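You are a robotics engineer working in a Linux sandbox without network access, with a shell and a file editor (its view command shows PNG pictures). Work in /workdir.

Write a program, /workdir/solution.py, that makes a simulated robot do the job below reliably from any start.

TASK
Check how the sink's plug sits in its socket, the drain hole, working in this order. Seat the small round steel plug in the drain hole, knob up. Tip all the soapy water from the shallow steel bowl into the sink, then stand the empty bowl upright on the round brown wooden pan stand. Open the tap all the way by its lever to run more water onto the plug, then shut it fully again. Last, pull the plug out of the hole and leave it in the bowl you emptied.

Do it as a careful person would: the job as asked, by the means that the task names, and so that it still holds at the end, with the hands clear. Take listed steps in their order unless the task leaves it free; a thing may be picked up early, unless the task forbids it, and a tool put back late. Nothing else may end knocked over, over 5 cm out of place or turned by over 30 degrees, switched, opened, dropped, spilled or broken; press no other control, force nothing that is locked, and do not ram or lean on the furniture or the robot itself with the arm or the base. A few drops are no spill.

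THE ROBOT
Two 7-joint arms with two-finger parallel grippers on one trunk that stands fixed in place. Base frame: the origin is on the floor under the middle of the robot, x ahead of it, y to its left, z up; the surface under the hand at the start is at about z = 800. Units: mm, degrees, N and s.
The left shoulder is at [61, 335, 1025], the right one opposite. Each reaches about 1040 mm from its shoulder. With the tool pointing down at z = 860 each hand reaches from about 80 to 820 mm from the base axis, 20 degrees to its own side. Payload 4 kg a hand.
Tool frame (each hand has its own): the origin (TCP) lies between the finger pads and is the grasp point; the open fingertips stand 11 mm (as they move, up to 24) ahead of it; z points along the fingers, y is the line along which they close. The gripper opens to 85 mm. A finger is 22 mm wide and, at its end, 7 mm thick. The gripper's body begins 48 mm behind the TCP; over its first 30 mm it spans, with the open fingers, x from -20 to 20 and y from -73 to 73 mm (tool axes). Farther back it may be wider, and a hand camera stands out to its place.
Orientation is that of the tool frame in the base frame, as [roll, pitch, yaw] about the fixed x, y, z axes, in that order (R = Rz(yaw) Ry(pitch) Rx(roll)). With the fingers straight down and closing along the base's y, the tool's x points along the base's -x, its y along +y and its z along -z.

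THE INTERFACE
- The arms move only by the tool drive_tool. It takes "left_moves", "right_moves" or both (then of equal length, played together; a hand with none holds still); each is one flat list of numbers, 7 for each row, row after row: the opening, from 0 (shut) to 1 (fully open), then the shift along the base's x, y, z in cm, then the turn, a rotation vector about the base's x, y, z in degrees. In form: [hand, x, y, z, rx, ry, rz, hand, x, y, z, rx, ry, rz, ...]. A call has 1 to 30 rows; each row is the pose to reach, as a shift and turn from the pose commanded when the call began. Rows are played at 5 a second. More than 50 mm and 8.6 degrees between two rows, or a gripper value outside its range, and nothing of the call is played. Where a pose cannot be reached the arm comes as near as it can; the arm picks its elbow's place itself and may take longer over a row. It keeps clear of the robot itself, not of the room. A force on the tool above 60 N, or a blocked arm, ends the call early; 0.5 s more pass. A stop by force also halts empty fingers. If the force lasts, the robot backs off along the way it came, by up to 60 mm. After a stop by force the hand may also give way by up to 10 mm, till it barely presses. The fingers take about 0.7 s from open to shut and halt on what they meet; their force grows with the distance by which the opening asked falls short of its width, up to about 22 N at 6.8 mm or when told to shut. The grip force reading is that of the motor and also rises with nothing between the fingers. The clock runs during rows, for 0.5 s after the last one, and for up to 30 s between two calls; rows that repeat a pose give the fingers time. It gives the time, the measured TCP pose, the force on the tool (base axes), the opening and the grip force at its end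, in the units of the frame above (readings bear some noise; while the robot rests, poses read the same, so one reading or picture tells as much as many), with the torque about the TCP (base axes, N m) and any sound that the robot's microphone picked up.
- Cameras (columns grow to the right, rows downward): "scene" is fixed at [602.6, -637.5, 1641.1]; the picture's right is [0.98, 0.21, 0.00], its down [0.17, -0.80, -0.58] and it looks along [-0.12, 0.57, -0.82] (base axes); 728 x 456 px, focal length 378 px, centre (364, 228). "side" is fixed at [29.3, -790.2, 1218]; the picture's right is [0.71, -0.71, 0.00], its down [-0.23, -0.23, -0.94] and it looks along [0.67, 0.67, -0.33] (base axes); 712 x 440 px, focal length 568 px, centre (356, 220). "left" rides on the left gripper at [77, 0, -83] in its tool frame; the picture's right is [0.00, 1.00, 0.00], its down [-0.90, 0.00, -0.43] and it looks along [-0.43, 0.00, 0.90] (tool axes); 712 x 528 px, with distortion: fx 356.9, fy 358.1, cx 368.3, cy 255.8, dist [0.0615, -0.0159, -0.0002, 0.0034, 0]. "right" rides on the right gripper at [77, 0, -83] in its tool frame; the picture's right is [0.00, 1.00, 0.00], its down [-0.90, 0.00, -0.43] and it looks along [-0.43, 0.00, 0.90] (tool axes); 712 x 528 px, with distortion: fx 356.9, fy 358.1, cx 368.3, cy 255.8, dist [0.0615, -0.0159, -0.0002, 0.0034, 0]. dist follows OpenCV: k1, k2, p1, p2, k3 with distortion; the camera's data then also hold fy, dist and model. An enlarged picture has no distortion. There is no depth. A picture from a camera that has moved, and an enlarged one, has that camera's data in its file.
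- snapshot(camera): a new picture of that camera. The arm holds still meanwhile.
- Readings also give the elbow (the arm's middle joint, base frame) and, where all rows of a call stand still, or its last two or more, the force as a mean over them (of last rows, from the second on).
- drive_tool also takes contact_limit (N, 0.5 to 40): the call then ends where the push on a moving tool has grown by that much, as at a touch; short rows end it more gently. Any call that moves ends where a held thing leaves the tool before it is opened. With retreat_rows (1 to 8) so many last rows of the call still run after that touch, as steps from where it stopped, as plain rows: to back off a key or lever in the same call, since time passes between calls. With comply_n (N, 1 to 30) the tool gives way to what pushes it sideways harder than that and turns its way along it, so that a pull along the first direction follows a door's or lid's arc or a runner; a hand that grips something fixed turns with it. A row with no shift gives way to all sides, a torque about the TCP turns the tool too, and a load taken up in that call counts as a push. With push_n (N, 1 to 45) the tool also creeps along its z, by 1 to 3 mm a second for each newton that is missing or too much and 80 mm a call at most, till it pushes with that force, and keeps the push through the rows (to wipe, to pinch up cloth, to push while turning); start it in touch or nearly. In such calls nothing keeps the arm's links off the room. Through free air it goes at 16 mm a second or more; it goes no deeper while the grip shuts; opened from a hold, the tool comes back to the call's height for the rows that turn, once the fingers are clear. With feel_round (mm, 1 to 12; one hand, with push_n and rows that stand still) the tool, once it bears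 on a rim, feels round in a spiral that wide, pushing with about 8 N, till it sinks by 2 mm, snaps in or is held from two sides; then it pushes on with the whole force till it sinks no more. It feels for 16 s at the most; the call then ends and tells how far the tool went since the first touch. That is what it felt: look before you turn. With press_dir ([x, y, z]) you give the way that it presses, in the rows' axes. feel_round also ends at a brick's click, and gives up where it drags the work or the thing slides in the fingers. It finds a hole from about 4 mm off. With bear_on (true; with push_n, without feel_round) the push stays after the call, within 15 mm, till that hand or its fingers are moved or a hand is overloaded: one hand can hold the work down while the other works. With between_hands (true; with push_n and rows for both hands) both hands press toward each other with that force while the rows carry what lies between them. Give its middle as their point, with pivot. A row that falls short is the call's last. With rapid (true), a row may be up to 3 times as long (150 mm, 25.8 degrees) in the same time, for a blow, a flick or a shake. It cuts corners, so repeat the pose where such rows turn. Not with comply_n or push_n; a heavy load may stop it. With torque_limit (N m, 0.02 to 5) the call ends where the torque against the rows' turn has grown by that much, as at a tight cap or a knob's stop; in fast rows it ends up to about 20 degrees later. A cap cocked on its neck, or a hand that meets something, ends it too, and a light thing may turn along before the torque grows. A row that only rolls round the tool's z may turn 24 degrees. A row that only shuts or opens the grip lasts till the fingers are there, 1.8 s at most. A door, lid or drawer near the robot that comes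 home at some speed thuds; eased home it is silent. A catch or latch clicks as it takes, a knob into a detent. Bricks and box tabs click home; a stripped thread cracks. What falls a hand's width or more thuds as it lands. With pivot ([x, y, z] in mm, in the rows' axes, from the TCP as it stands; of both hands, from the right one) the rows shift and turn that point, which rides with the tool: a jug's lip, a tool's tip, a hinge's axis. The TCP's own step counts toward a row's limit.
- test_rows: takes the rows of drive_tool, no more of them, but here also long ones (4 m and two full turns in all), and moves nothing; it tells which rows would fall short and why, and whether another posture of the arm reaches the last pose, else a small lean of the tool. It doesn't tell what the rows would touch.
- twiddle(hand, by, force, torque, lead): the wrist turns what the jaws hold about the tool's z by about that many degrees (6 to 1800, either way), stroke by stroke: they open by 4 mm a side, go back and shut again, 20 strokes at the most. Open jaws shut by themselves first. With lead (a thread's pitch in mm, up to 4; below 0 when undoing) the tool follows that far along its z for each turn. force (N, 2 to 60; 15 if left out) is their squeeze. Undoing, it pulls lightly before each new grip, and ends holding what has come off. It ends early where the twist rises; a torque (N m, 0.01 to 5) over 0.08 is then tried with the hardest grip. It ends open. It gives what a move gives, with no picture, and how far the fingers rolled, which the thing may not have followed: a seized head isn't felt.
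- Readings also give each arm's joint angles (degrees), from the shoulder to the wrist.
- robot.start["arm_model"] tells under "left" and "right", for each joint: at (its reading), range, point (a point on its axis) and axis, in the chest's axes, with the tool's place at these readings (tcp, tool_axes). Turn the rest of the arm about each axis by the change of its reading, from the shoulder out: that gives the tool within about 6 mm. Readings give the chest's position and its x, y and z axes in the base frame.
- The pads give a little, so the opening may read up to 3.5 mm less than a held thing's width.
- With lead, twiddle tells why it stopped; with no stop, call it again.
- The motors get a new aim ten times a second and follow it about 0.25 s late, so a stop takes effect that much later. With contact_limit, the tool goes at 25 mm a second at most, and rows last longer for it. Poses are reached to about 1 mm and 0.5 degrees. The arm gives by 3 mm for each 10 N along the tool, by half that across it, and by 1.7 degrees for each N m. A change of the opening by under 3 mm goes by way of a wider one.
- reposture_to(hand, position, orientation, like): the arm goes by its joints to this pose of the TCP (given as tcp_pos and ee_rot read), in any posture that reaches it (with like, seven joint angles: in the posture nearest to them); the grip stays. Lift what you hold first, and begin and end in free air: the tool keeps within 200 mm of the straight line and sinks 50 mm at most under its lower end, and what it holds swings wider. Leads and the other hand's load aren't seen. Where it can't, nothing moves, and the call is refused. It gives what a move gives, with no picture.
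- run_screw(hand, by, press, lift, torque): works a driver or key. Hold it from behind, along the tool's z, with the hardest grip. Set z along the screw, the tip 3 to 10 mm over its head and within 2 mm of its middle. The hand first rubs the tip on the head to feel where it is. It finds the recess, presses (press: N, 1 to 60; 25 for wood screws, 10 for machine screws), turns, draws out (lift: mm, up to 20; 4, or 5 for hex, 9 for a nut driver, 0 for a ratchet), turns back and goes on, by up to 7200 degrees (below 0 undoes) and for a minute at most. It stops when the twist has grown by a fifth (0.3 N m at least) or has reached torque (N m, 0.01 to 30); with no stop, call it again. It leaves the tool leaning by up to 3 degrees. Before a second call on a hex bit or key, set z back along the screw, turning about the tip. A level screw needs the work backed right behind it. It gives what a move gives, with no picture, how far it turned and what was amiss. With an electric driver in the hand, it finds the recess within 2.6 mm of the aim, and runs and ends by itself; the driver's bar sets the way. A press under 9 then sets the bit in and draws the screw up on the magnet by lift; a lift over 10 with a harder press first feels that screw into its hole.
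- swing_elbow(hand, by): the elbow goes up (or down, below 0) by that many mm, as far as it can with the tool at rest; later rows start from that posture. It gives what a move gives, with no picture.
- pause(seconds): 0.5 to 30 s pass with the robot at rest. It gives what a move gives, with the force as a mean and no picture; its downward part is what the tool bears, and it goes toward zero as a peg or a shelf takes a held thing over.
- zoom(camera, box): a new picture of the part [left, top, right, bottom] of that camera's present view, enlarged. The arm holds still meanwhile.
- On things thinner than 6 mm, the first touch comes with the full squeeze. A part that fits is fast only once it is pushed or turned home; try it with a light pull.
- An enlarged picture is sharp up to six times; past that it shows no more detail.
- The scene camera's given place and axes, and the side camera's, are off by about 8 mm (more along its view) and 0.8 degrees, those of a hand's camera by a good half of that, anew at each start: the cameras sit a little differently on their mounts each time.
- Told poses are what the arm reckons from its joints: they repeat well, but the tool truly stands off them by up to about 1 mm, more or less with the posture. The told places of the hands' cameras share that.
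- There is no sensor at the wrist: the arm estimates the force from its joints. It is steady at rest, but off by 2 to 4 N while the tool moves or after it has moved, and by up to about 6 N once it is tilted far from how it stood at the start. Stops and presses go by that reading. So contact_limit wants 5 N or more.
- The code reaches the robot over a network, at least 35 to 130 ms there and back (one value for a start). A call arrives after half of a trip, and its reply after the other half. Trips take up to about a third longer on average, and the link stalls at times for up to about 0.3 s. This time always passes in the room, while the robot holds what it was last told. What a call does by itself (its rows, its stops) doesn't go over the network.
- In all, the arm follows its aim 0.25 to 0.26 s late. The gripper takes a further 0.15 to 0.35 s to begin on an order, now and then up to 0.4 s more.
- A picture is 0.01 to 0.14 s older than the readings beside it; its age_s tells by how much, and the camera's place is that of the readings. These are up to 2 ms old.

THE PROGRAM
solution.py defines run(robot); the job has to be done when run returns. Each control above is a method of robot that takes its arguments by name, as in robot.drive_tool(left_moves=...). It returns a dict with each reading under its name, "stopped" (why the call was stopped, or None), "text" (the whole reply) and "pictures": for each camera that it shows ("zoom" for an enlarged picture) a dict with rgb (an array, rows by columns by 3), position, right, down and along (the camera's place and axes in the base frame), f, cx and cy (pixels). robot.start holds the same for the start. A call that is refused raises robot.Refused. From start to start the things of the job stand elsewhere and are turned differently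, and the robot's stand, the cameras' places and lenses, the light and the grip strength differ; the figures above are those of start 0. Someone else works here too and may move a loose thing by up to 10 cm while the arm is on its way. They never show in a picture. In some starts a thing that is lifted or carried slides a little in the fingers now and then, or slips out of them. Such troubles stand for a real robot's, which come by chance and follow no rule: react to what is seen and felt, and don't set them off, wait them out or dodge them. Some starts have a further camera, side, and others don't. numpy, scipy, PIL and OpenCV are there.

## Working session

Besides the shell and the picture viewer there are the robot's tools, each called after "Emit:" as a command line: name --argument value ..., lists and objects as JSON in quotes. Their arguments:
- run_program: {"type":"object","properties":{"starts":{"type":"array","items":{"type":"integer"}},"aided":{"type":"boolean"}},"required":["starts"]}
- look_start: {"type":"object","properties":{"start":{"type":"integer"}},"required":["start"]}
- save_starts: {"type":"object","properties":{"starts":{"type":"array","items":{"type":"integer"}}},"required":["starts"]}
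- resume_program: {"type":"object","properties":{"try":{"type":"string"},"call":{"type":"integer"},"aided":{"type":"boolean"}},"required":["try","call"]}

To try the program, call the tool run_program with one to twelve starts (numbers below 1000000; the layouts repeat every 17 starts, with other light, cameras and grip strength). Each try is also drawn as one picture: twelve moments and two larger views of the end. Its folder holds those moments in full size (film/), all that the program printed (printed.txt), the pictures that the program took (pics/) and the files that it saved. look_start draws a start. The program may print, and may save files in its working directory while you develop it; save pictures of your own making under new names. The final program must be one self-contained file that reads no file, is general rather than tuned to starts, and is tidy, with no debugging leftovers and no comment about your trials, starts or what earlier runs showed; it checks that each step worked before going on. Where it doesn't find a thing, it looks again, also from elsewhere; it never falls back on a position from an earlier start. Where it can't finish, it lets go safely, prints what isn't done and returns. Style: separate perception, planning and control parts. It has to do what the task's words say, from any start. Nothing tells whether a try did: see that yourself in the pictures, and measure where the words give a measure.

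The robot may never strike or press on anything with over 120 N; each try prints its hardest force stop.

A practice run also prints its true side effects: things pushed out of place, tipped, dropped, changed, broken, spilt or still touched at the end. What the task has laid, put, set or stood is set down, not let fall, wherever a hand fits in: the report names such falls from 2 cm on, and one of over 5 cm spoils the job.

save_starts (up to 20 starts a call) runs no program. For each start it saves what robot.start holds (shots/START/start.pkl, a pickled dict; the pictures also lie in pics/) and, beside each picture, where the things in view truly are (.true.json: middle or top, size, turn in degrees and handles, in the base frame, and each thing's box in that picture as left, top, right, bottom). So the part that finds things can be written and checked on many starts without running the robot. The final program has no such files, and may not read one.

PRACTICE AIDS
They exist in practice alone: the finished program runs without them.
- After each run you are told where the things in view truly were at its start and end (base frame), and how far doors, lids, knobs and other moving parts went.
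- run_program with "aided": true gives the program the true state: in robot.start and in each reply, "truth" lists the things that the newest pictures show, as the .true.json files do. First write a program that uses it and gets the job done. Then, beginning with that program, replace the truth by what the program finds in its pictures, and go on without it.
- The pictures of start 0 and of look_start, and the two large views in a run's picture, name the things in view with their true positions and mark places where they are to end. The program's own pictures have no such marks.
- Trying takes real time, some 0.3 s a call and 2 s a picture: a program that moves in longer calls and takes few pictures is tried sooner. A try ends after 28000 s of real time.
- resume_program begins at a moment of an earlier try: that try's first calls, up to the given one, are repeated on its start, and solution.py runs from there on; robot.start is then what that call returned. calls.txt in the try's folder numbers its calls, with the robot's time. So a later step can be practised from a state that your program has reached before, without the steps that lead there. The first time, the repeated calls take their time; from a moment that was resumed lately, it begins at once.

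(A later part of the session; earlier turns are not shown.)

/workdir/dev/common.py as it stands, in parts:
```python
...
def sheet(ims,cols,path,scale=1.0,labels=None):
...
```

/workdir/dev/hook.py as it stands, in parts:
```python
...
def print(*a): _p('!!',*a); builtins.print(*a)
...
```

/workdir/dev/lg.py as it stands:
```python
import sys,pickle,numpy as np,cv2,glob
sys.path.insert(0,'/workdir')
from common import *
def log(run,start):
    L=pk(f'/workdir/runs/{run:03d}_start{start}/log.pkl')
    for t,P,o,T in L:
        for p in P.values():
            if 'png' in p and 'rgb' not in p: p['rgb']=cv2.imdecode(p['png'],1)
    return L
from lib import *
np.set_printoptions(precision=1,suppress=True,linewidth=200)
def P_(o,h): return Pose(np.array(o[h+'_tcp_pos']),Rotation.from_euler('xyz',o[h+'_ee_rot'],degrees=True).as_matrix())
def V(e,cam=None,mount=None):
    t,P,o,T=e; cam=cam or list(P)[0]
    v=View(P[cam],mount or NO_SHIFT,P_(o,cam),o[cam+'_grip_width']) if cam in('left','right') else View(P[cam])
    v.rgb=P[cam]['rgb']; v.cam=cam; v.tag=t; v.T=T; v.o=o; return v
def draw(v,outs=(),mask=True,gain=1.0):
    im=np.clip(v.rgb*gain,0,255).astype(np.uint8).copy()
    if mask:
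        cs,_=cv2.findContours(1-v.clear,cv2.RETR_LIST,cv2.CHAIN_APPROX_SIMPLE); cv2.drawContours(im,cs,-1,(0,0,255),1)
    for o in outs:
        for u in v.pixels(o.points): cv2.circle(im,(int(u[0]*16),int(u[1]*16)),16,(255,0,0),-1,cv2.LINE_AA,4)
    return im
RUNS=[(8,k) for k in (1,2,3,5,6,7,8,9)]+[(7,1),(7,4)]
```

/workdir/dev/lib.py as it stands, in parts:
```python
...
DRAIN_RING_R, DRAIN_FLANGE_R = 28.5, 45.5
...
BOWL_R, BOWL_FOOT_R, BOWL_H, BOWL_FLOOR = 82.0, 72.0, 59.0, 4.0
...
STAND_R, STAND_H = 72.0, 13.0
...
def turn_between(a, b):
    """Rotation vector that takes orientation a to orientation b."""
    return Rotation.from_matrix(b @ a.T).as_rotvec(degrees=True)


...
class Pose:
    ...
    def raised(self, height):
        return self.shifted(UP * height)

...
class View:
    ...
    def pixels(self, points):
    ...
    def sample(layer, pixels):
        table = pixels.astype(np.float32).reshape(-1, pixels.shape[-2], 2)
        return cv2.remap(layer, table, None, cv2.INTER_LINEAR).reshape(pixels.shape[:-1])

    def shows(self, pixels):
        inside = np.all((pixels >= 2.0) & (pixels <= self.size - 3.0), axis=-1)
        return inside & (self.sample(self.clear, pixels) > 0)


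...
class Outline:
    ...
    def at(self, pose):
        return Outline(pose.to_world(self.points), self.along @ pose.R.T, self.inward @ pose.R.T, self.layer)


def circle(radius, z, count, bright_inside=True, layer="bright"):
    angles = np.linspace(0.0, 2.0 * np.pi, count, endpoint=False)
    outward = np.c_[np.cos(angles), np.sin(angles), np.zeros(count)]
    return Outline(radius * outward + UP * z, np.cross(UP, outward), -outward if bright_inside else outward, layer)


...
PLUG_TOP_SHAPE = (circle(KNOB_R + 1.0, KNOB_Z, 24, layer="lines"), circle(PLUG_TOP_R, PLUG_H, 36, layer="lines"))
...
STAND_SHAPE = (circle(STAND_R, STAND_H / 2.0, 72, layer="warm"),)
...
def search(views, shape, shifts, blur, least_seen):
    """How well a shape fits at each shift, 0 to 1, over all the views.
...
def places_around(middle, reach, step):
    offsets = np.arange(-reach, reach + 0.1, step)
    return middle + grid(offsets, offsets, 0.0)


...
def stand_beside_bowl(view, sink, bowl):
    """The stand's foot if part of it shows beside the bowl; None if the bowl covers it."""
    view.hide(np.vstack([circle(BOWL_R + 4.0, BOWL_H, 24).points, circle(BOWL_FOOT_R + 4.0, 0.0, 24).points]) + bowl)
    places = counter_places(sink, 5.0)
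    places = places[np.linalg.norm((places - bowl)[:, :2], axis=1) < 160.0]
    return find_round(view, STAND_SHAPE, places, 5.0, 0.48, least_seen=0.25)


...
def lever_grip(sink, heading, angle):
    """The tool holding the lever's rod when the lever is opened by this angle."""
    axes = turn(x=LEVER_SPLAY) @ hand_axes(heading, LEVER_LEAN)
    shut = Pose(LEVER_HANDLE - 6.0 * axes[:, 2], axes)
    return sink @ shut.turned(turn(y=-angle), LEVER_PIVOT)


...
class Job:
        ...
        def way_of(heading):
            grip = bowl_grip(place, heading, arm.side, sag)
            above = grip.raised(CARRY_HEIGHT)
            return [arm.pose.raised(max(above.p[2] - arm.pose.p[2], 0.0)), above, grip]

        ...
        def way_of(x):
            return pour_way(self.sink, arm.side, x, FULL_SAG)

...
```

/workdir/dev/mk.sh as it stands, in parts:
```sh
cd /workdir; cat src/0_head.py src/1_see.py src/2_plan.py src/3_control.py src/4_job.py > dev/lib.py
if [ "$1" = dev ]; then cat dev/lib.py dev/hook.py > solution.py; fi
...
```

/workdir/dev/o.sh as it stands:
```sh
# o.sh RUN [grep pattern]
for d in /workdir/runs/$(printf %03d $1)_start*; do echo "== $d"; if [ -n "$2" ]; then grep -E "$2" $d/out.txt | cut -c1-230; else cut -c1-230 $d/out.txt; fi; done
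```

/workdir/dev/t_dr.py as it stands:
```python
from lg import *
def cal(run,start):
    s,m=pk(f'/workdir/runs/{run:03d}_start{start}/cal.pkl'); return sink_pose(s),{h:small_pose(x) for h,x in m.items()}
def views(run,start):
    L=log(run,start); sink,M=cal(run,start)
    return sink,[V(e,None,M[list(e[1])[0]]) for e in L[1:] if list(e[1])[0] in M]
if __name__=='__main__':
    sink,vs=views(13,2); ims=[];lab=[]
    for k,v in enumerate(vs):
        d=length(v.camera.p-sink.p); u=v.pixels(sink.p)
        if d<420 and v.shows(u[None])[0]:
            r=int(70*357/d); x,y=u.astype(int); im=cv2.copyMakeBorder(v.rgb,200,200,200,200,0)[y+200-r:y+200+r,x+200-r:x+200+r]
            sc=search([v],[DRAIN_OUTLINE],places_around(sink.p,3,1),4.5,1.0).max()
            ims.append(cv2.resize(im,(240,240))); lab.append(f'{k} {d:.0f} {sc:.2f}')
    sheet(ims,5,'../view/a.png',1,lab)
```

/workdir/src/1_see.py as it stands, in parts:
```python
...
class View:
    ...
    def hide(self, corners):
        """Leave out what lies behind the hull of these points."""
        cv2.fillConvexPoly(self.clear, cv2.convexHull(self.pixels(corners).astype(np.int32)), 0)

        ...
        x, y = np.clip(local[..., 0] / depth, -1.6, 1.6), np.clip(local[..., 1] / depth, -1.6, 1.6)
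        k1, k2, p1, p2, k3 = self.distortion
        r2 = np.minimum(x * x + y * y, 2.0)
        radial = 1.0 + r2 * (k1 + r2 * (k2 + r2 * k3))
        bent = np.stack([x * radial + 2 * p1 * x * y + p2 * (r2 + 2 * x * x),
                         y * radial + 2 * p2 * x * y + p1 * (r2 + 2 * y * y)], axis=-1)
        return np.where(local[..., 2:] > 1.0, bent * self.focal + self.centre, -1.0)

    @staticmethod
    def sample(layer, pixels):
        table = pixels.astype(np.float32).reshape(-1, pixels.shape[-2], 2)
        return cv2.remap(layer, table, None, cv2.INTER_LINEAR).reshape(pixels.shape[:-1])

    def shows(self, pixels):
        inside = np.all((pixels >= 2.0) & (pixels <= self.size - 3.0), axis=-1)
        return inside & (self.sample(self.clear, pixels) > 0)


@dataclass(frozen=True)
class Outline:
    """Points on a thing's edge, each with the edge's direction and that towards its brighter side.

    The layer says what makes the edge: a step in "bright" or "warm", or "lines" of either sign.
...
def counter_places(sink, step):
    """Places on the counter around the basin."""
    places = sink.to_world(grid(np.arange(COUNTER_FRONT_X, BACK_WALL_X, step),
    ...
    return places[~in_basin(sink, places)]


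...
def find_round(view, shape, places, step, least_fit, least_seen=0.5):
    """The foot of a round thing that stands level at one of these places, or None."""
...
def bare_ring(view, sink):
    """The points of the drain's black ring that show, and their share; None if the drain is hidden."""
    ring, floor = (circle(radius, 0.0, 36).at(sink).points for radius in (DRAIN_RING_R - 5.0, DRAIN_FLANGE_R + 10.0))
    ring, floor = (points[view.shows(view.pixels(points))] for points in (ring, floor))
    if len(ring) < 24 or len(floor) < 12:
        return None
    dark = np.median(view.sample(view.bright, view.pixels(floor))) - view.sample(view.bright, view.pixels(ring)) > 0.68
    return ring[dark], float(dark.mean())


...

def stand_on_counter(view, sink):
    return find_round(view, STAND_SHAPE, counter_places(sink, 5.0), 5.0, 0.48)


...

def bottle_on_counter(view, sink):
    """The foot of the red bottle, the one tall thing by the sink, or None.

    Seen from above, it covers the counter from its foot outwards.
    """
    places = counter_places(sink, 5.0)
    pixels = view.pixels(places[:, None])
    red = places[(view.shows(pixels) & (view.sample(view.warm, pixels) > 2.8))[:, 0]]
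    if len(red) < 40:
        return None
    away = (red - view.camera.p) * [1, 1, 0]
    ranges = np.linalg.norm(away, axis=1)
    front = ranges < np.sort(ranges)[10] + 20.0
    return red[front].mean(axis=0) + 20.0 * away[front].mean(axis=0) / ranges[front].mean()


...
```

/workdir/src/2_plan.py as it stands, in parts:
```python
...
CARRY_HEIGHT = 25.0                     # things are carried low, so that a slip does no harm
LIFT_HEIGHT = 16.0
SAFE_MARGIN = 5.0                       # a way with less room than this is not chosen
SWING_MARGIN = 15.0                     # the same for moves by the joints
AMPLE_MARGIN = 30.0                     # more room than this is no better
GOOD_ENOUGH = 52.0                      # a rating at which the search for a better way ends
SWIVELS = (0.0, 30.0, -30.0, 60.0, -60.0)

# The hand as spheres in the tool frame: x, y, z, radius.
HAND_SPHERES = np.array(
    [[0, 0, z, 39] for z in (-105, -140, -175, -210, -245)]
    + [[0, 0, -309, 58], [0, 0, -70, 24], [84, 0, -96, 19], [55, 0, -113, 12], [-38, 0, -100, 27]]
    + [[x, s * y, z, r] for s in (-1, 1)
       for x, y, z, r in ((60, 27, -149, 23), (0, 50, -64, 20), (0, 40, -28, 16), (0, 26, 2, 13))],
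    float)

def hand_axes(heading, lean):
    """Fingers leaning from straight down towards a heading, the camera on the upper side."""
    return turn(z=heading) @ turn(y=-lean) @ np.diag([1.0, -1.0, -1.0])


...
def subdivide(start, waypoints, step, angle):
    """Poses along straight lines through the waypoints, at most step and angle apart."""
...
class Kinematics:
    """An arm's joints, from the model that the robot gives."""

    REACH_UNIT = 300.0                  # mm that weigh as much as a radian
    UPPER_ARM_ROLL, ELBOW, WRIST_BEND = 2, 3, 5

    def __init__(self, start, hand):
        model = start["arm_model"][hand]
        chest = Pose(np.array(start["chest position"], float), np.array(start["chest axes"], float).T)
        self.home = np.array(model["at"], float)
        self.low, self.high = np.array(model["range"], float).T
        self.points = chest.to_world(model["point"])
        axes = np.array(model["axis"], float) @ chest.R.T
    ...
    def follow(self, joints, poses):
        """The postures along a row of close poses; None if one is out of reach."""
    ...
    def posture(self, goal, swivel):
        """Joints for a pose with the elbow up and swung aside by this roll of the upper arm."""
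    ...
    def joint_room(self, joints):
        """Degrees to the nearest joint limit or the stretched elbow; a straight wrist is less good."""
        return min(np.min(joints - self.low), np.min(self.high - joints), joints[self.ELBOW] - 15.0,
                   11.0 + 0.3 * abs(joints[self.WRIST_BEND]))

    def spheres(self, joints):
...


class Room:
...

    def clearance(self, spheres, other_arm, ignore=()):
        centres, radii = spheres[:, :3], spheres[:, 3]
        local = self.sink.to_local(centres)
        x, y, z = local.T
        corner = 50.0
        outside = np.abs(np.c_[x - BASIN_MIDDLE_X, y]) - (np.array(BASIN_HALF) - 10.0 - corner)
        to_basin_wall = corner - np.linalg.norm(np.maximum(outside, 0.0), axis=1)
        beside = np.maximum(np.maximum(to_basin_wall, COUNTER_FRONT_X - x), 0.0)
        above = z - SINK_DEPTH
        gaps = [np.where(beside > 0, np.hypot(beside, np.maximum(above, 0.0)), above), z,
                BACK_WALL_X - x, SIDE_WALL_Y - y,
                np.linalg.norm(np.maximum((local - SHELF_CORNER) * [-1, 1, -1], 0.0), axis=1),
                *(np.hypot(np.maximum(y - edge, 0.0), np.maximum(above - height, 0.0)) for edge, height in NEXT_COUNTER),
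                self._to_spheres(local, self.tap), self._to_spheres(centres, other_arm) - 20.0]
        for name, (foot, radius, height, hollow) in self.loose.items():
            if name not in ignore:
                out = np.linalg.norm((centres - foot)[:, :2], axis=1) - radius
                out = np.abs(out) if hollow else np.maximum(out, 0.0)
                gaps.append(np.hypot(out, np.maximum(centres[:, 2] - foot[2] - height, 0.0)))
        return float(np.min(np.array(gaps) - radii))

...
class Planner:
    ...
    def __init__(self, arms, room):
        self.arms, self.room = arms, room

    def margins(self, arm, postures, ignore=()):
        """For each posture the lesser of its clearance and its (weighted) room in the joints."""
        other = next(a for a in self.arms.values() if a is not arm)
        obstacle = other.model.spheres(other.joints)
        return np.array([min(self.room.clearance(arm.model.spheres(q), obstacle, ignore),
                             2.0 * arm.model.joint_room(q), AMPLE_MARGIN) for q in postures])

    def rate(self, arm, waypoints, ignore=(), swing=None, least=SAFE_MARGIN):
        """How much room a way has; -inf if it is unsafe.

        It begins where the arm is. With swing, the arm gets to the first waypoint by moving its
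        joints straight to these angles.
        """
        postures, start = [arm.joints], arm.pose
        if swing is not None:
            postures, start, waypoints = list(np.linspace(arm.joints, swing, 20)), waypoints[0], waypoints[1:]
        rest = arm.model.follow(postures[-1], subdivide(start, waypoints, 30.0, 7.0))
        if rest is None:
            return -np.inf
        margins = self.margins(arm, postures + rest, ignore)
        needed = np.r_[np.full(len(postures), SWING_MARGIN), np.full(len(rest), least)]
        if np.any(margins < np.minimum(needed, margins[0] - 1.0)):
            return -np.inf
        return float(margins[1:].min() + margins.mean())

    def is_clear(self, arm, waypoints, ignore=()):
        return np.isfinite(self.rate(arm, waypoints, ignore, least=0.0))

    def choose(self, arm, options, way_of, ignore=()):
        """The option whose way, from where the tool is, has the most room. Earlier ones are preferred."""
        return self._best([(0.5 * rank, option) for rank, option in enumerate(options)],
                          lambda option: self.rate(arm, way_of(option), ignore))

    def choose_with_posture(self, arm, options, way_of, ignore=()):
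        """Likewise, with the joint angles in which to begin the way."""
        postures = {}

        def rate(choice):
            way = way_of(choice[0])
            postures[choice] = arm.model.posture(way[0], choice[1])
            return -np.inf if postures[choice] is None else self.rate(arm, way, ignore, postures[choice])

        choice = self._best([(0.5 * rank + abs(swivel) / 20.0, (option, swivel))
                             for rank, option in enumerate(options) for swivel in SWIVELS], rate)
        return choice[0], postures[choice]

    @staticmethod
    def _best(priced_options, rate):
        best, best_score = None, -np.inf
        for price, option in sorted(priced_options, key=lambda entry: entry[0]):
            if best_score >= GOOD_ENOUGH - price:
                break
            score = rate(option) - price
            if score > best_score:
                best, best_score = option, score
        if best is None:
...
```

```bash
cd /workdir; grep -v "bottle\|DEV swing" runs/021_start43/out.txt | cut -c1-190 | awk -F'[][]' '$2>120 && $2<240' | head -40
```

```text
[125] bowl_at [ 390.3 -396.8  801.4] err [-0.7  0.2  1.4]
[125] stand_on_counter [ 677.9 -417.4  801.4] err [-1.1 -1.4  1.4]
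[125] drain_state covered 
[125] choose_with_posture take_bowl ((90.0), ([-73.6,   6.1, -30. , 112.3, -23.9,  79.8, 143.4])) cpu 2.4
[142] bowl_at [ 390.  -397.4  801.4] err [-1.  -0.4  1.4]
[142] choose take_bowl 90.0 cpu 0.2
[153] choose pour -20.0 cpu 0.1
[160] weigh pour 5.6 
[169] weigh pour -0.2 
[176] weigh pour 1.3 
[176] choose put_bowl 20.0 cpu 0.0
[184] stop put_bowl  [650.0, -346.7, 851.3] [-0.2, -1.1, 1.3] 5.1
[189] bowl_at [ 674.5 -414.6  814.4] err [-1.5  1.4  1.4]
[189] stand_beside_bowl [ 673.8 -509.3  801.4] err [ -5.2 -93.3   1.4]
[194] bowl_at [ 677.8 -419.9  801.4] err [  1.8  -3.9 -11.6]
[194] stand_beside_bowl None 
[194] choose_with_posture take_bowl ((20.0), ([-5.1, 19.9,  0. , 92.8, -9.8, 37.2, 33.5])) cpu 0.4
[200] bowl_at [ 680.5 -426.2  801.4] err [  4.5 -10.2 -11.6]
[200] choose take_bowl 5.0 cpu 0.1
[210] choose put_bowl 20.0 cpu 0.0
[216] stop put_bowl  [645.9, -438.1, 843.4] [-0.8, 0.4, 1.2] 8.0
[222] bowl_at [ 667.3 -511.1  814.4] err [ 3.3 -6.1  7.4] TILT 8
[222] stand_beside_bowl [ 678.4 -415.7  801.4] err [-0.6  0.3  1.4]
[226] bowl_at None 
[226] bowl_at None 
[226] choose_with_posture basin_views ((35.282673967495555), ([  26.6,   30.2,    0. ,  117.1, -119.9,    5.9,  127. ])) cpu 0.5
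[238] bowl_at None 
[238] choose_with_posture close_views ((0.0), ([ 38.2,  14.5,   0. , 122. ,  34.3,  27.6, -66.6])) cpu 0.0
```

View /workdir/runs/021_start43/film.png

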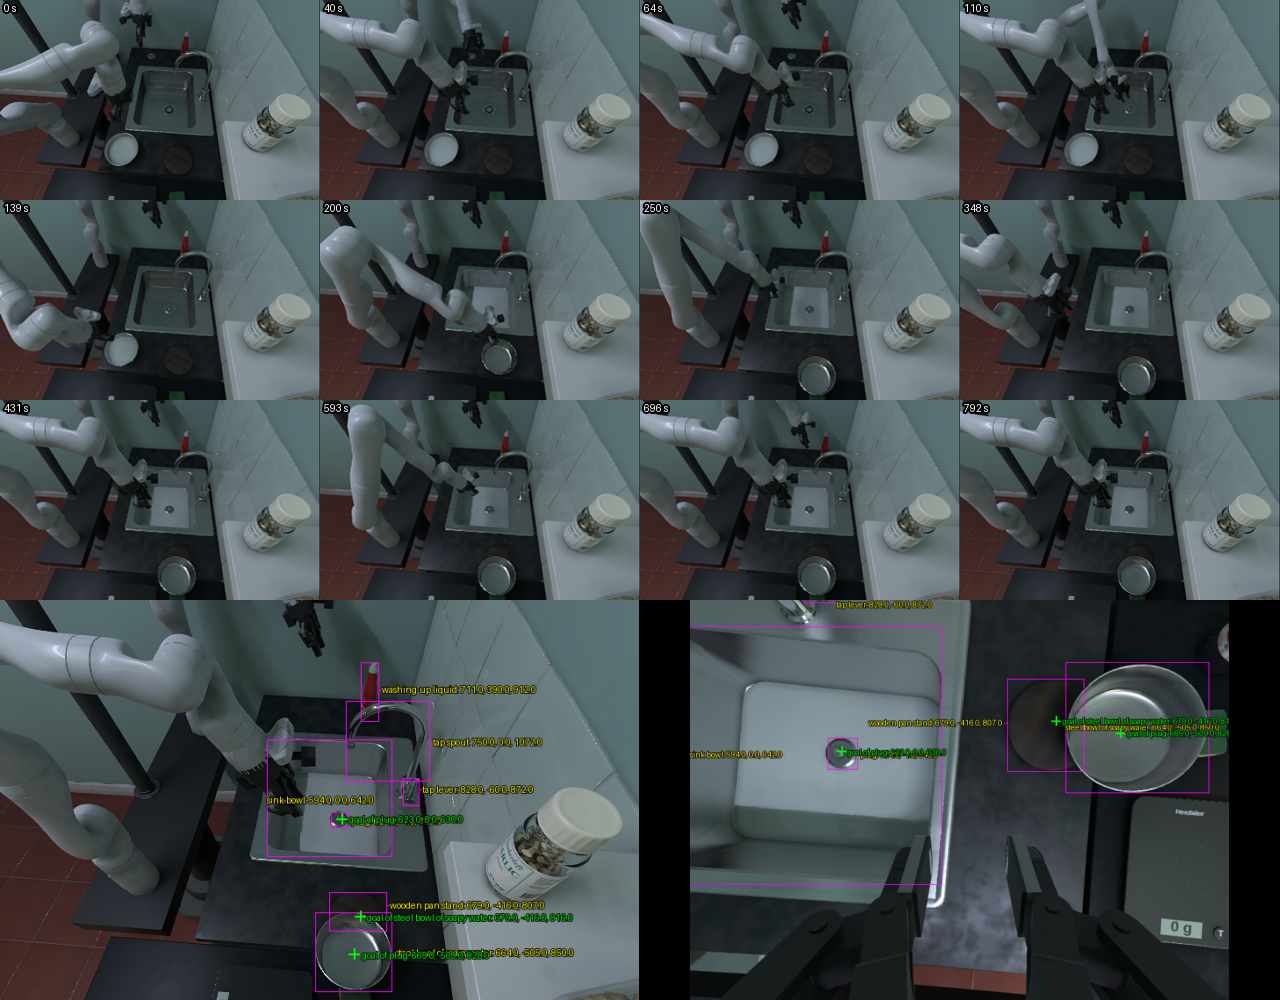

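```bash
cd /workdir/dev; cat > t.py <<'E'
from t_dr import *
ims=[];lab=[]
sink,vs=views(21,43)
k=[i for i,v in enumerate(vs) if v.tag=='put_bowl']
v=vs[k[0]]; ims.append(draw(v,[STAND_SHAPE[0].at(Pose(np.array([673.8,-509.3,801.4]),np.eye(3)))],gain=2)); lab.append('43 false stand')
v=vs[k[1]]; ims.append(draw(v,[],gain=2)); lab.append('43 second')
v=vs[k[1]+1]; ims.append(draw(v,[],gain=2)); lab.append('43 rest')
sink,vs=views(21,32)
k=[i for i,v in enumerate(vs) if v.o['clock']>420 and v.tag in('basin_views','close_views')]
for i in (k[0],k[2],k[3]):
    v=vs[i]; ims.append(draw(v,[],gain=1)); lab.append(f'32 {i} {search([v],PLUG_TOP_SHAPE,places_around(sink.p,6,.5),.9,.5).max():.2f}')
sheet(ims,3,'../view/a.png',0.7,lab)
E
python t.py
```

```text
(no output)
```

View /workdir/view/a.png

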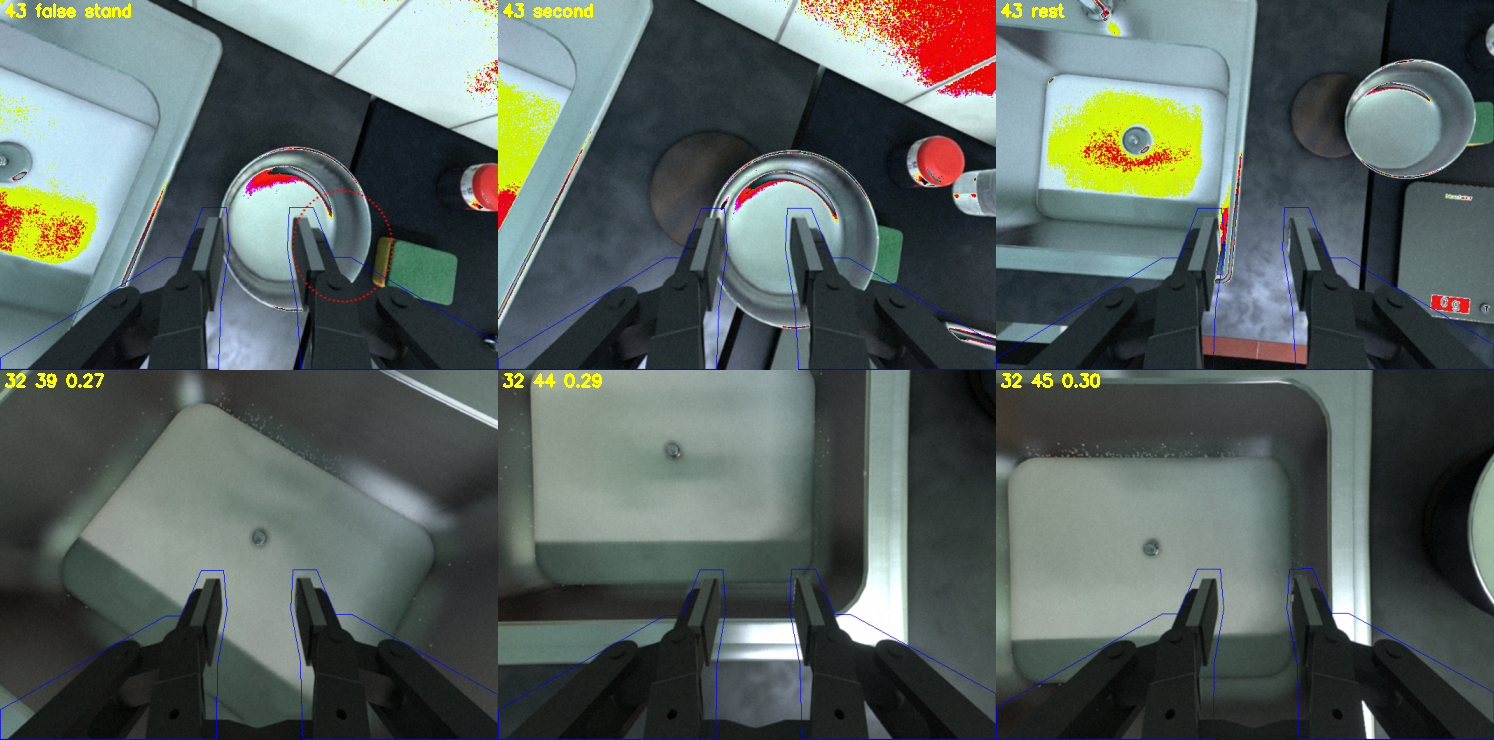

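```bash
cd /workdir/dev; cat > t.py <<'E'
from t_dr import *
import glob,re
for d in sorted(glob.glob('/workdir/runs/02[01]*/cal.pkl')):
    run,s=map(int,re.findall(r'(\d+)_start(\d+)',d)[0])
    L=log(run,s); sink,M=cal(run,s)
    for t,P,o,T in L:
        if t=='run_tap' and o['right_grip_width']<20:
            shut=lever_grip(sink,35,0); R=P_(o,'right')
            print(run,s,round(o['clock']),'hand',round(-turn_between(shut.R,R.R)[1],1),{k:v for k,v in T['tap lever'].items() if k in('angle','opened','turned_to','at','joint')} or T['tap lever'],o['right_wrist_force'],o['right_grip_width'],o['right_finger_force'])
E
python t.py | cut -c1-330 | tail -22; sh o.sh 21 'stop turn_lever' | cut -c1-100;  sh o.sh 20 'stop turn_lever' | grep -v == | cut -c1-100
```

```text
20 17 262 hand 45.1 {'name': 'tap lever', 'centre': [816.0, -60.0, 867.0], 'handles': [[773.0, -65.0, 918.0]], 'moves': 'turns', 'axis': [0.0, -1.0, 0.0], 'pivot': [828.0, -46.0, 852.0], 'now': 40.0, 'shut_open': [0.0, 40.0]} [2.5, -2.8, 3.4] 12.0 42.2
20 20 197 hand 45.3 {'name': 'tap lever', 'centre': [916.0, -60.0, 867.0], 'handles': [[873.0, -65.0, 918.0]], 'moves': 'turns', 'axis': [0.0, -1.0, 0.0], 'pivot': [928.0, -46.0, 852.0], 'now': 40.0, 'shut_open': [0.0, 40.0]} [3.5, 0.5, -2.5] 12.0 30.3
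20 23 230 hand 47.3 {'name': 'tap lever', 'centre': [866.0, -60.0, 867.0], 'handles': [[823.0, -65.0, 918.0]], 'moves': 'turns', 'axis': [0.0, -1.0, 0.0], 'pivot': [878.0, -46.0, 852.0], 'now': 40.0, 'shut_open': [0.0, 40.0]} [0.4, 1.1, 1.2] 12.5 32.4
20 24 196 hand 46.1 {'name': 'tap lever', 'centre': [816.0, -60.0, 867.0], 'handles': [[773.0, -65.0, 918.0]], 'moves': 'turns', 'axis': [0.0, -1.0, 0.0], 'pivot': [828.0, -46.0, 852.0], 'now': 40.0, 'shut_open': [0.0, 40.0]} [1.4, -1.0, 2.4] 12.5 35.6
20 25 196 hand 48.3 {'name': 'tap lever', 'centre': [866.0, -60.0, 867.0], 'handles': [[823.0, -65.0, 918.0]], 'moves': 'turns', 'axis': [0.0, -1.0, 0.0], 'pivot': [878.0, -46.0, 852.0], 'now': 40.0, 'shut_open': [0.0, 40.0]} [-4.2, -6.3, -2.5] 12.3 40.8
20 27 186 hand 46.8 {'name': 'tap lever', 'centre': [816.0, -60.0, 867.0], 'handles': [[773.0, -65.0, 918.0]], 'moves': 'turns', 'axis': [0.0, -1.0, 0.0], 'pivot': [828.0, -46.0, 852.0], 'now': 40.0, 'shut_open': [0.0, 40.0]} [-0.2, -2.6, 4.4] 12.8 31.1
20 30 194 hand 47.1 {'name': 'tap lever', 'centre': [816.0, -60.0, 867.0], 'handles': [[773.0, -65.0, 918.0]], 'moves': 'turns', 'axis': [0.0, -1.0, 0.0], 'pivot': [828.0, -46.0, 852.0], 'now': 40.0, 'shut_open': [0.0, 40.0]} [3.5, 1.5, -1.5] 12.4 27.8
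20 31 192 hand 47.7 {'name': 'tap lever', 'centre': [916.0, -60.0, 867.0], 'handles': [[873.0, -65.0, 918.0]], 'moves': 'turns', 'axis': [0.0, -1.0, 0.0], 'pivot': [928.0, -46.0, 852.0], 'now': 40.0, 'shut_open': [0.0, 40.0]} [3.5, 1.5, -1.4] 12.8 30.9
20 32 229 hand 49.3 {'name': 'tap lever', 'centre': [866.0, -60.0, 867.0], 'handles': [[823.0, -65.0, 918.0]], 'moves': 'turns', 'axis': [0.0, -1.0, 0.0], 'pivot': [878.0, -46.0, 852.0], 'now': 40.0, 'shut_open': [0.0, 40.0]} [2.3, 1.0, 4.4] 13.6 21.2
20 33 467 hand 47.0 {'name': 'tap lever', 'centre': [816.0, -60.0, 867.0], 'handles': [[773.0, -65.0, 918.0]], 'moves': 'turns', 'axis': [0.0, -1.0, 0.0], 'pivot': [828.0, -46.0, 852.0], 'now': 40.0, 'shut_open': [0.0, 40.0]} [4.6, -0.6, 1.4] 12.0 40.7
21 32 366 hand 52.8 {'name': 'tap lever', 'centre': [866.0, -60.0, 867.0], 'handles': [[823.0, -65.0, 918.0]], 'moves': 'turns', 'axis': [0.0, -1.0, 0.0], 'pivot': [878.0, -46.0, 852.0], 'now': 40.0, 'shut_open': [0.0, 40.0]} [13.0, 5.8, 15.6] 14.8 20.5
21 32 400 hand 50.2 {'name': 'tap lever', 'centre': [866.0, -60.0, 867.0], 'handles': [[823.0, -65.0, 918.0]], 'moves': 'turns', 'axis': [0.0, -1.0, 0.0], 'pivot': [878.0, -46.0, 852.0], 'now': 40.0, 'shut_open': [0.0, 40.0]} [0.2, -1.2, 4.5] 14.0 20.8
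21 34 186 hand 48.4 {'name': 'tap lever', 'centre': [816.0, -60.0, 867.0], 'handles': [[773.0, -65.0, 918.0]], 'moves': 'turns', 'axis': [0.0, -1.0, 0.0], 'pivot': [828.0, -46.0, 852.0], 'now': 40.0, 'shut_open': [0.0, 40.0]} [6.1, -1.1, 0.8] 13.2 27.6
21 35 234 hand 45.5 {'name': 'tap lever', 'centre': [766.0, -60.0, 867.0], 'handles': [[723.0, -65.0, 918.0]], 'moves': 'turns', 'axis': [0.0, -1.0, 0.0], 'pivot': [778.0, -46.0, 852.0], 'now': 40.0, 'shut_open': [0.0, 40.0]} [0.7, -3.1, -1.4] 11.5 44.8
21 36 204 hand 45.1 {'name': 'tap lever', 'centre': [816.0, -60.0, 867.0], 'handles': [[773.0, -65.0, 918.0]], 'moves': 'turns', 'axis': [0.0, -1.0, 0.0], 'pivot': [828.0, -46.0, 852.0], 'now': 40.0, 'shut_open': [0.0, 40.0]} [3.3, 1.2, 4.0] 11.6 44.2
21 37 197 hand 46.0 {'name': 'tap lever', 'centre': [916.0, -60.0, 867.0], 'handles': [[873.0, -65.0, 918.0]], 'moves': 'turns', 'axis': [0.0, -1.0, 0.0], 'pivot': [928.0, -46.0, 852.0], 'now': 40.0, 'shut_open': [0.0, 40.0]} [3.1, -4.0, -0.5] 12.5 33.8
21 38 238 hand 50.1 {'name': 'tap lever', 'centre': [916.0, -60.0, 867.0], 'handles': [[873.0, -65.0, 918.0]], 'moves': 'turns', 'axis': [0.0, -1.0, 0.0], 'pivot': [928.0, -46.0, 852.0], 'now': 40.0, 'shut_open': [0.0, 40.0]} [1.5, -1.1, -3.2] 13.6 21.8
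21 39 223 hand 48.4 {'name': 'tap lever', 'centre': [766.0, -60.0, 867.0], 'handles': [[723.0, -65.0, 918.0]], 'moves': 'turns', 'axis': [0.0, -1.0, 0.0], 'pivot': [778.0, -46.0, 852.0], 'now': 40.0, 'shut_open': [0.0, 40.0]} [-1.1, 4.3, 1.9] 12.9 32.5
21 47 222 hand 47.0 {'name': 'tap lever', 'centre': [816.0, -60.0, 867.0], 'handles': [[773.0, -65.0, 918.0]], 'moves': 'turns', 'axis': [0.0, -1.0, 0.0], 'pivot': [828.0, -46.0, 852.0], 'now': 40.0, 'shut_open': [0.0, 40.0]} [-3.1, 0.4, -1.3] 12.2 44.9
== /workdir/runs/021_start32
[372] stop turn_lever  [872.5, -68.1, 936.4] [-0.4, 1.0, 1.7] 11.2
[400] stop turn_lever  [814.3, -69.6, 915.4] [0.2, -1.2, 4.5] 14.0
[406] stop turn_lever  [879.4, -63.6, 940.4] [2.5, 2.1, 1.1] 11.2
== /workdir/runs/021_start33
== /workdir/runs/021_start34
[186] stop turn_lever  [766.0, -68.6, 915.9] [6.1, -1.1, 0.8] 13.2
[192] stop turn_lever  [824.5, -67.3, 942.3] [-3.3, -1.3, -0.1] 11.2
== /workdir/runs/021_start35
[234] stop turn_lever  [717.1, -68.5, 918.1] [0.7, -3.1, -1.4] 11.5
[241] stop turn_lever  [776.2, -67.2, 943.7] [-1.5, -0.8, -1.4] 11.1
== /workdir/runs/021_start36
[204] stop turn_lever  [767.1, -68.2, 917.9] [3.3, 1.2, 4.0] 11.6
[210] stop turn_lever  [825.6, -66.9, 943.4] [-1.7, 1.0, 1.5] 11.3
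== /workdir/runs/021_start37
[197] stop turn_lever  [865.5, -70.1, 915.5] [3.1, -4.0, -0.5] 12.5
[203] stop turn_lever  [922.9, -68.9, 942.7] [-1.1, -2.1, 0.2] 11.3
== /workdir/runs/021_start38
[238] stop turn_lever  [866.6, -69.5, 916.5] [1.5, -1.1, -3.2] 13.6
[244] stop turn_lever  [924.3, -67.8, 942.4] [-3.2, -1.8, 1.7] 11.2
== /workdir/runs/021_start39
[223] stop turn_lever  [715.0, -68.6, 916.1] [-1.1, 4.3, 1.9] 12.9
[230] stop turn_lever  [773.3, -67.0, 942.6] [-5.2, 2.0, 3.3] 11.3
== /workdir/runs/021_start43
== /workdir/runs/021_start45
== /workdir/runs/021_start46
== /workdir/runs/021_start47
[222] stop turn_lever  [766.2, -68.7, 916.9] [-3.1, 0.4, -1.3] 12.2
[228] stop turn_lever  [824.2, -67.8, 943.3] [-5.3, -0.4, 0.8] 11.2
[262] stop turn_lever  [766.6, -68.7, 916.0] [2.5, -2.8, 3.4] 12.0
[268] stop turn_lever  [824.2, -67.5, 942.1] [-2.5, -1.3, 2.1] 11.2
[197] stop turn_lever  [866.3, -67.8, 916.7] [3.5, 0.5, -2.5] 12.0
[203] stop turn_lever  [922.8, -66.9, 942.7] [-3.1, -1.3, -1.7] 11.2
[230] stop turn_lever  [816.4, -68.5, 917.8] [0.4, 1.1, 1.2] 12.5
[236] stop turn_lever  [875.2, -67.1, 943.3] [-2.9, -0.5, -1.1] 11.2
[196] stop turn_lever  [766.3, -69.8, 915.8] [1.4, -1.0, 2.4] 12.5
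[203] stop turn_lever  [824.2, -68.5, 942.8] [-6.2, -2.6, 0.0] 11.2
[196] stop turn_lever  [816.6, -68.2, 917.4] [-4.2, -6.3, -2.5] 12.3
[202] stop turn_lever  [875.4, -66.9, 943.4] [-4.2, -1.7, -0.7] 11.2
[186] stop turn_lever  [766.9, -68.7, 916.3] [-0.2, -2.6, 4.4] 12.8
[192] stop turn_lever  [825.0, -67.0, 941.4] [-2.1, -0.4, 4.3] 11.2
[194] stop turn_lever  [765.3, -69.1, 917.8] [3.5, 1.5, -1.5] 12.4
[201] stop turn_lever  [824.2, -66.2, 942.8] [-8.7, -1.9, -3.0] 11.2
[192] stop turn_lever  [866.7, -69.1, 915.7] [3.5, 1.5, -1.4] 12.8
[198] stop turn_lever  [923.9, -67.6, 942.2] [-0.4, 1.6, -0.7] 11.2
[229] stop turn_lever  [815.6, -68.8, 916.3] [2.3, 1.0, 4.4] 13.6
[235] stop turn_lever  [875.8, -66.6, 942.5] [2.2, 2.9, 2.0] 11.2
[467] stop turn_lever  [767.1, -68.0, 918.1] [4.6, -0.6, 1.4] 12.0
[474] stop turn_lever  [825.6, -66.6, 943.2] [-0.5, -1.7, 0.7] 11.2
```

```bash
cd /workdir
cd dev; cat > t.py <<'E'
from t_dr import *
import glob,re
def stats(v,st):
    top=np.vstack([circle(r,STAND_H,40).points for r in (30,48,62)])+st; ar=circle(STAND_R+14,0,60).points+st
    a,b=(v.sample(v.warm,v.pixels(p))[v.shows(v.pixels(p))] for p in (top,ar))
    if len(a)<3 or len(b)<3: return None
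    return len(a),np.round(np.percentile(a-np.median(b),[5,25,50,75,95]),2).tolist(),round(float(np.median(b)),2)
for d in sorted(glob.glob('/workdir/runs/02[01]*/cal.pkl')):
    run,s=map(int,re.findall(r'(\d+)_start(\d+)',d)[0])
    sink,vs=views(run,s)
    v=[v for v in vs if v.tag=='rest_view' and v.cam=='right' and 'wooden pan stand' in v.T][0]
    st=np.array(v.T['wooden pan stand']['centre'][:2]+[sink.p[2]+170])
    print(run,s,stats(v,st),round(float(search([v],STAND_SHAPE,places_around(st,4,1),2.25,.5).max()),2))
sink,vs=views(21,43); k=[i for i,v in enumerate(vs) if v.tag=='put_bowl']
for i,b,st in ((k[0],[674.5,-414.6,814.4],[673.8,-509.3,801.4]),(k[1],[667,-511,814.4],[679,-416,801.4]),(k[1]+1,[664,-505,810],[679,-416,801.4])):
    v=vs[i]; stand_beside_bowl(v,sink,np.array(b)); print(stats(v,np.array(st)),search([v],STAND_SHAPE,places_around(np.array(st),4,1),2.25,.25).max())
E
python t.py
```

```text
20 17 (120, [0.37, 0.45, 0.55, 0.69, 0.77], -0.54) 0.67
20 20 (120, [0.3, 0.37, 0.47, 0.59, 0.69], -0.31) 0.64
20 23 (120, [0.4, 0.48, 0.58, 0.71, 0.8], -0.52) 0.69
20 24 (111, [0.43, 0.51, 0.63, 0.75, 0.84], -0.41) 0.69
20 25 (120, [0.28, 0.35, 0.46, 0.58, 0.65], -0.57) 0.66
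20 27 (120, [0.38, 0.46, 0.58, 0.69, 0.78], -0.51) 0.67
20 30 (120, [0.34, 0.44, 0.56, 0.65, 0.75], -0.35) 0.68
20 31 (120, [0.29, 0.35, 0.46, 0.57, 0.67], -0.37) 0.65
20 32 (120, [0.31, 0.4, 0.49, 0.6, 0.72], -0.42) 0.66
20 33 (120, [0.35, 0.44, 0.55, 0.68, 0.78], -0.48) 0.68
21 32 (120, [0.31, 0.39, 0.5, 0.61, 0.72], -0.42) 0.66
21 33 (120, [0.34, 0.42, 0.53, 0.65, 0.76], -0.47) 0.67
21 34 (120, [0.34, 0.42, 0.53, 0.66, 0.78], -0.45) 0.69
21 35 (120, [0.35, 0.43, 0.55, 0.66, 0.76], -0.42) 0.67
21 36 (90, [0.4, 0.47, 0.59, 0.73, 0.82], -0.48) 0.69
21 37 (120, [0.28, 0.37, 0.48, 0.59, 0.68], -0.37) 0.64
21 38 (120, [0.37, 0.44, 0.56, 0.68, 0.78], -0.37) 0.67
21 39 (116, [0.37, 0.46, 0.58, 0.7, 0.79], -0.7) 0.69
21 43 (120, [0.37, 0.46, 0.57, 0.68, 0.8], -0.59) 0.65
21 45 (120, [0.4, 0.48, 0.6, 0.74, 0.82], -0.95) 0.7
21 46 (120, [0.39, 0.45, 0.56, 0.67, 0.78], -0.57) 0.65
21 47 (120, [0.34, 0.43, 0.56, 0.66, 0.77], -0.42) 0.67
(20, [0.0, 0.08, 1.22, 1.49, 1.54], -0.83) 0.5158068339029948
(69, [0.2, 0.4, 0.51, 0.64, 0.71], -0.59) 0.7098001619664634
(80, [0.24, 0.39, 0.5, 0.63, 0.74], -0.57) 0.6586719353993734
```

```bash
cd /workdir; cp -r src dev/src_021; python - <<'E'
def edit(path, pairs):
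    s=open(path).read()
    for a,b in pairs:
        if isinstance(a,tuple):
            i=s.index(a[0]); j=s.index(a[1],i); s=s[:i]+b+s[j:]
        else:
            assert s.count(a)==1,(path,a,s.count(a)); s=s.replace(a,b)
    open(path,'w').write(s)
open('dev/ed.py','w').write('''def edit(path, pairs):
    path='/workdir/src/'+path
    s=open(path).read()
    for a,b in pairs:
        if isinstance(a,tuple):
            i=s.index(a[0]); j=s.index(a[1],i) if a[1] else len(s); s=s[:i]+b+s[j:]
        else:
            assert s.count(a)==1,(path,a,s.count(a)); s=s.replace(a,b)
    open(path,'w').write(s)
''')
edit('src/1_see.py',[(("def stand_on_counter","def bottle_on_counter"),'''def stand_at(view, places, least_seen=0.5):
    """The stand's foot: a disc that is somewhat warmer in colour, all over, than the counter around it."""
    stand = find_round(view, STAND_SHAPE, places, 5.0, 0.48, least_seen)
    if stand is None:
        return None
    top = view.values(view.warm, np.vstack([circle(r, STAND_H, 40).points for r in (30.0, 48.0, 62.0)]) + stand)
    around = view.values(view.warm, circle(STAND_R + 14.0, 0.0, 60).points + stand)
    if min(len(top), len(around)) < 10:
        return None
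    warmth = top - np.median(around)
    return stand if np.mean((warmth > 0.12) & (warmth < 1.1)) > 0.75 else None


def stand_beside_bowl(view, sink, bowl):
    """The stand's foot if part of it shows beside the bowl; None if the bowl covers it."""
    view.hide(np.vstack([circle(BOWL_R + 4.0, BOWL_H, 24).points, circle(BOWL_FOOT_R + 4.0, 0.0, 24).points]) + bowl)
    places = counter_places(sink, 5.0)
    return stand_at(view, places[np.linalg.norm((places - bowl)[:, :2], axis=1) < 160.0], least_seen=0.25)


'''),
("""        return inside & (self.sample(self.clear, pixels) > 0)
""","""        return inside & (self.sample(self.clear, pixels) > 0)

    def values(self, layer, points):
        \"\"\"A layer's values at those of the points that are in view.\"\"\"
        pixels = self.pixels(points)
        return self.sample(layer, pixels)[self.shows(pixels)]
"""),
(("    ring, floor = (circle(radius, 0.0, 36).at(sink).points for","    return ring[dark]"),
'''    ring = circle(DRAIN_RING_R - 5.0, 0.0, 36).at(sink).points
    ring = ring[view.shows(view.pixels(ring))]
    floor = view.values(view.bright, circle(DRAIN_FLANGE_R + 10.0, 0.0, 36).at(sink).points)
    if len(ring) < 24 or len(floor) < 12:
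        return None
    dark = np.median(floor) - view.values(view.bright, ring) > 0.68
'''),
])
edit('src/2_plan.py',[
("LIFT_HEIGHT = 16.0\n","STAND_CLEARANCE = 45.0                  # leaves room for a bowl that has slid down in the fingers\nLIFT_HEIGHT = 16.0\n"),
("SWIVELS = (0.0, 30.0, -30.0, 60.0, -60.0)\n","""SWIVELS = (0.0, 30.0, -30.0, 60.0, -60.0)
ELBOW_SLACK = 20.0                      # the robot picks the elbow's place itself, about this near to the model's
STRAIGHT_WRIST = 18.0                   # with the wrist bent less than this, the elbow strays farther
UPRIGHT_ARM = 4.0                       # with the upper arm this near to upright, the shoulder's angles are a toss-up
"""),
("""    float)


def hand_axes""","""    float)
# For each sphere of the upper arm, the forearm and the hand: how much it goes along with the elbow.
ELBOW_SHARE = np.r_[np.linspace(0.0, 1.0, 8)[1:], np.linspace(1.0, 0.0, 7)[1:], np.zeros(len(HAND_SPHERES))]


def hand_axes"""),
("UPPER_ARM_ROLL, ELBOW, WRIST_BEND = 2, 3, 5","UPPER_ARM_TILT, UPPER_ARM_ROLL, ELBOW, WRIST_BEND = 1, 2, 3, 5"),
("11.0 + 0.3 * abs(joints[self.WRIST_BEND]))","6.0 + 0.45 * abs(joints[self.WRIST_BEND]))"),
("""    def clearance(self, spheres, other_arm, ignore=()):
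""","""    def clearances(self, spheres, other_arm, ignore=()):
        \"\"\"The gap between each sphere and the nearest obstacle.\"\"\"
"""),
("return float(np.min(np.array(gaps) - radii))","return np.min(gaps, axis=0) - radii"),
(("        self.arms, self.room = arms, room","    def is_clear"),'''        self.arms, self.room = arms, room
        self.last_start, self.bad_starts = None, []

    def note_dead_end(self):
        """The way that was last set out on did not work out; others are preferred from now on."""
        if self.last_start is not None:
            self.bad_starts.append(self.last_start)

    def rate(self, arm, waypoints, ignore=(), swing=None, least=SAFE_MARGIN):
        """How much room a way has, around the arm and in its joints; -inf if it is unsafe.

        It begins where the arm is. With swing, the arm gets to the first waypoint by moving its
        joints straight to these angles.
        """
        model, swung, start = arm.model, [], arm.pose
        if swing is not None:
            swung, start, waypoints = list(np.linspace(arm.joints, swing, 20)), waypoints[0], waypoints[1:]
        led = model.follow(arm.joints if swing is None else swing, [start, *subdivide(start, waypoints, 30.0, 7.0)])
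        if led is None:
            return -np.inf
        straightness = np.maximum(1.0 - np.abs(np.array(led)[1:, model.WRIST_BEND]) / STRAIGHT_WRIST, 0.0)
        straying = ELBOW_SLACK + np.minimum(12.0 * np.cumsum(np.r_[0.0, straightness]), 35.0)
        slack = np.outer(np.r_[np.zeros(len(swung)), straying], ELBOW_SHARE)

        other = next(a for a in self.arms.values() if a is not arm)
        obstacle = other.model.spheres(other.joints)
        gaps = np.array([self.room.clearances(model.spheres(q), obstacle, () if k < len(swung) else ignore)
                         for k, q in enumerate(swung + led)])
        joint_room = np.array([2.0 * model.joint_room(q) for q in swung + led])
        margins = np.minimum(np.min(gaps - slack, axis=1), joint_room)
        needed = np.r_[np.full(len(swung), SWING_MARGIN), np.full(len(led), least)]
        if np.any(margins < np.minimum(needed, margins[0] - 1.0)):
            return -np.inf
        comfort = np.minimum(np.min(gaps - 2.0 * slack, axis=1), np.minimum(joint_room, AMPLE_MARGIN))
        return float(comfort[1:].min() + comfort.mean())

'''),
(("    def choose_with_posture","    @staticmethod\n    def _best"),'''    def choose_with_posture(self, arm, options, way_of, ignore=()):
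        """Likewise, with the pose and the joint angles in which to begin the way."""
        starts = {}

        def rate(choice):
            start, *rest = way_of(choice[0])
            joints = arm.model.posture(start, choice[1])
            if rest and joints is not None and abs(joints[arm.model.UPPER_ARM_TILT]) < UPRIGHT_ARM:
                start = start.raised(80.0)
                joints = arm.model.posture(start, choice[1])
            if joints is None:
                return -np.inf
            starts[choice] = start, joints
            dead_ends = sum(np.abs(joints - bad).max() < 10.0 for bad in self.bad_starts)
            return self.rate(arm, [start, *rest], ignore, joints) - 20.0 * dead_ends

        choice = self._best([(0.5 * rank + abs(swivel) / 20.0, (option, swivel))
                             for rank, option in enumerate(options) for swivel in SWIVELS], rate)
        self.last_start = starts[choice][1]
        return choice[0], *starts[choice]

'''),
])
E
grep -n "joint_room\|clearance" src/*.py
```

```text
src/2_plan.py:192:    def joint_room(self, joints):
src/2_plan.py:227:    def clearances(self, spheres, other_arm, ignore=()):
src/2_plan.py:284:        gaps = np.array([self.room.clearances(model.spheres(q), obstacle, () if k < len(swung) else ignore)
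src/2_plan.py:286:        joint_room = np.array([2.0 * model.joint_room(q) for q in swung + led])
src/2_plan.py:287:        margins = np.minimum(np.min(gaps - slack, axis=1), joint_room)
src/2_plan.py:291:        comfort = np.minimum(np.min(gaps - 2.0 * slack, axis=1), np.minimum(joint_room, AMPLE_MARGIN))
```

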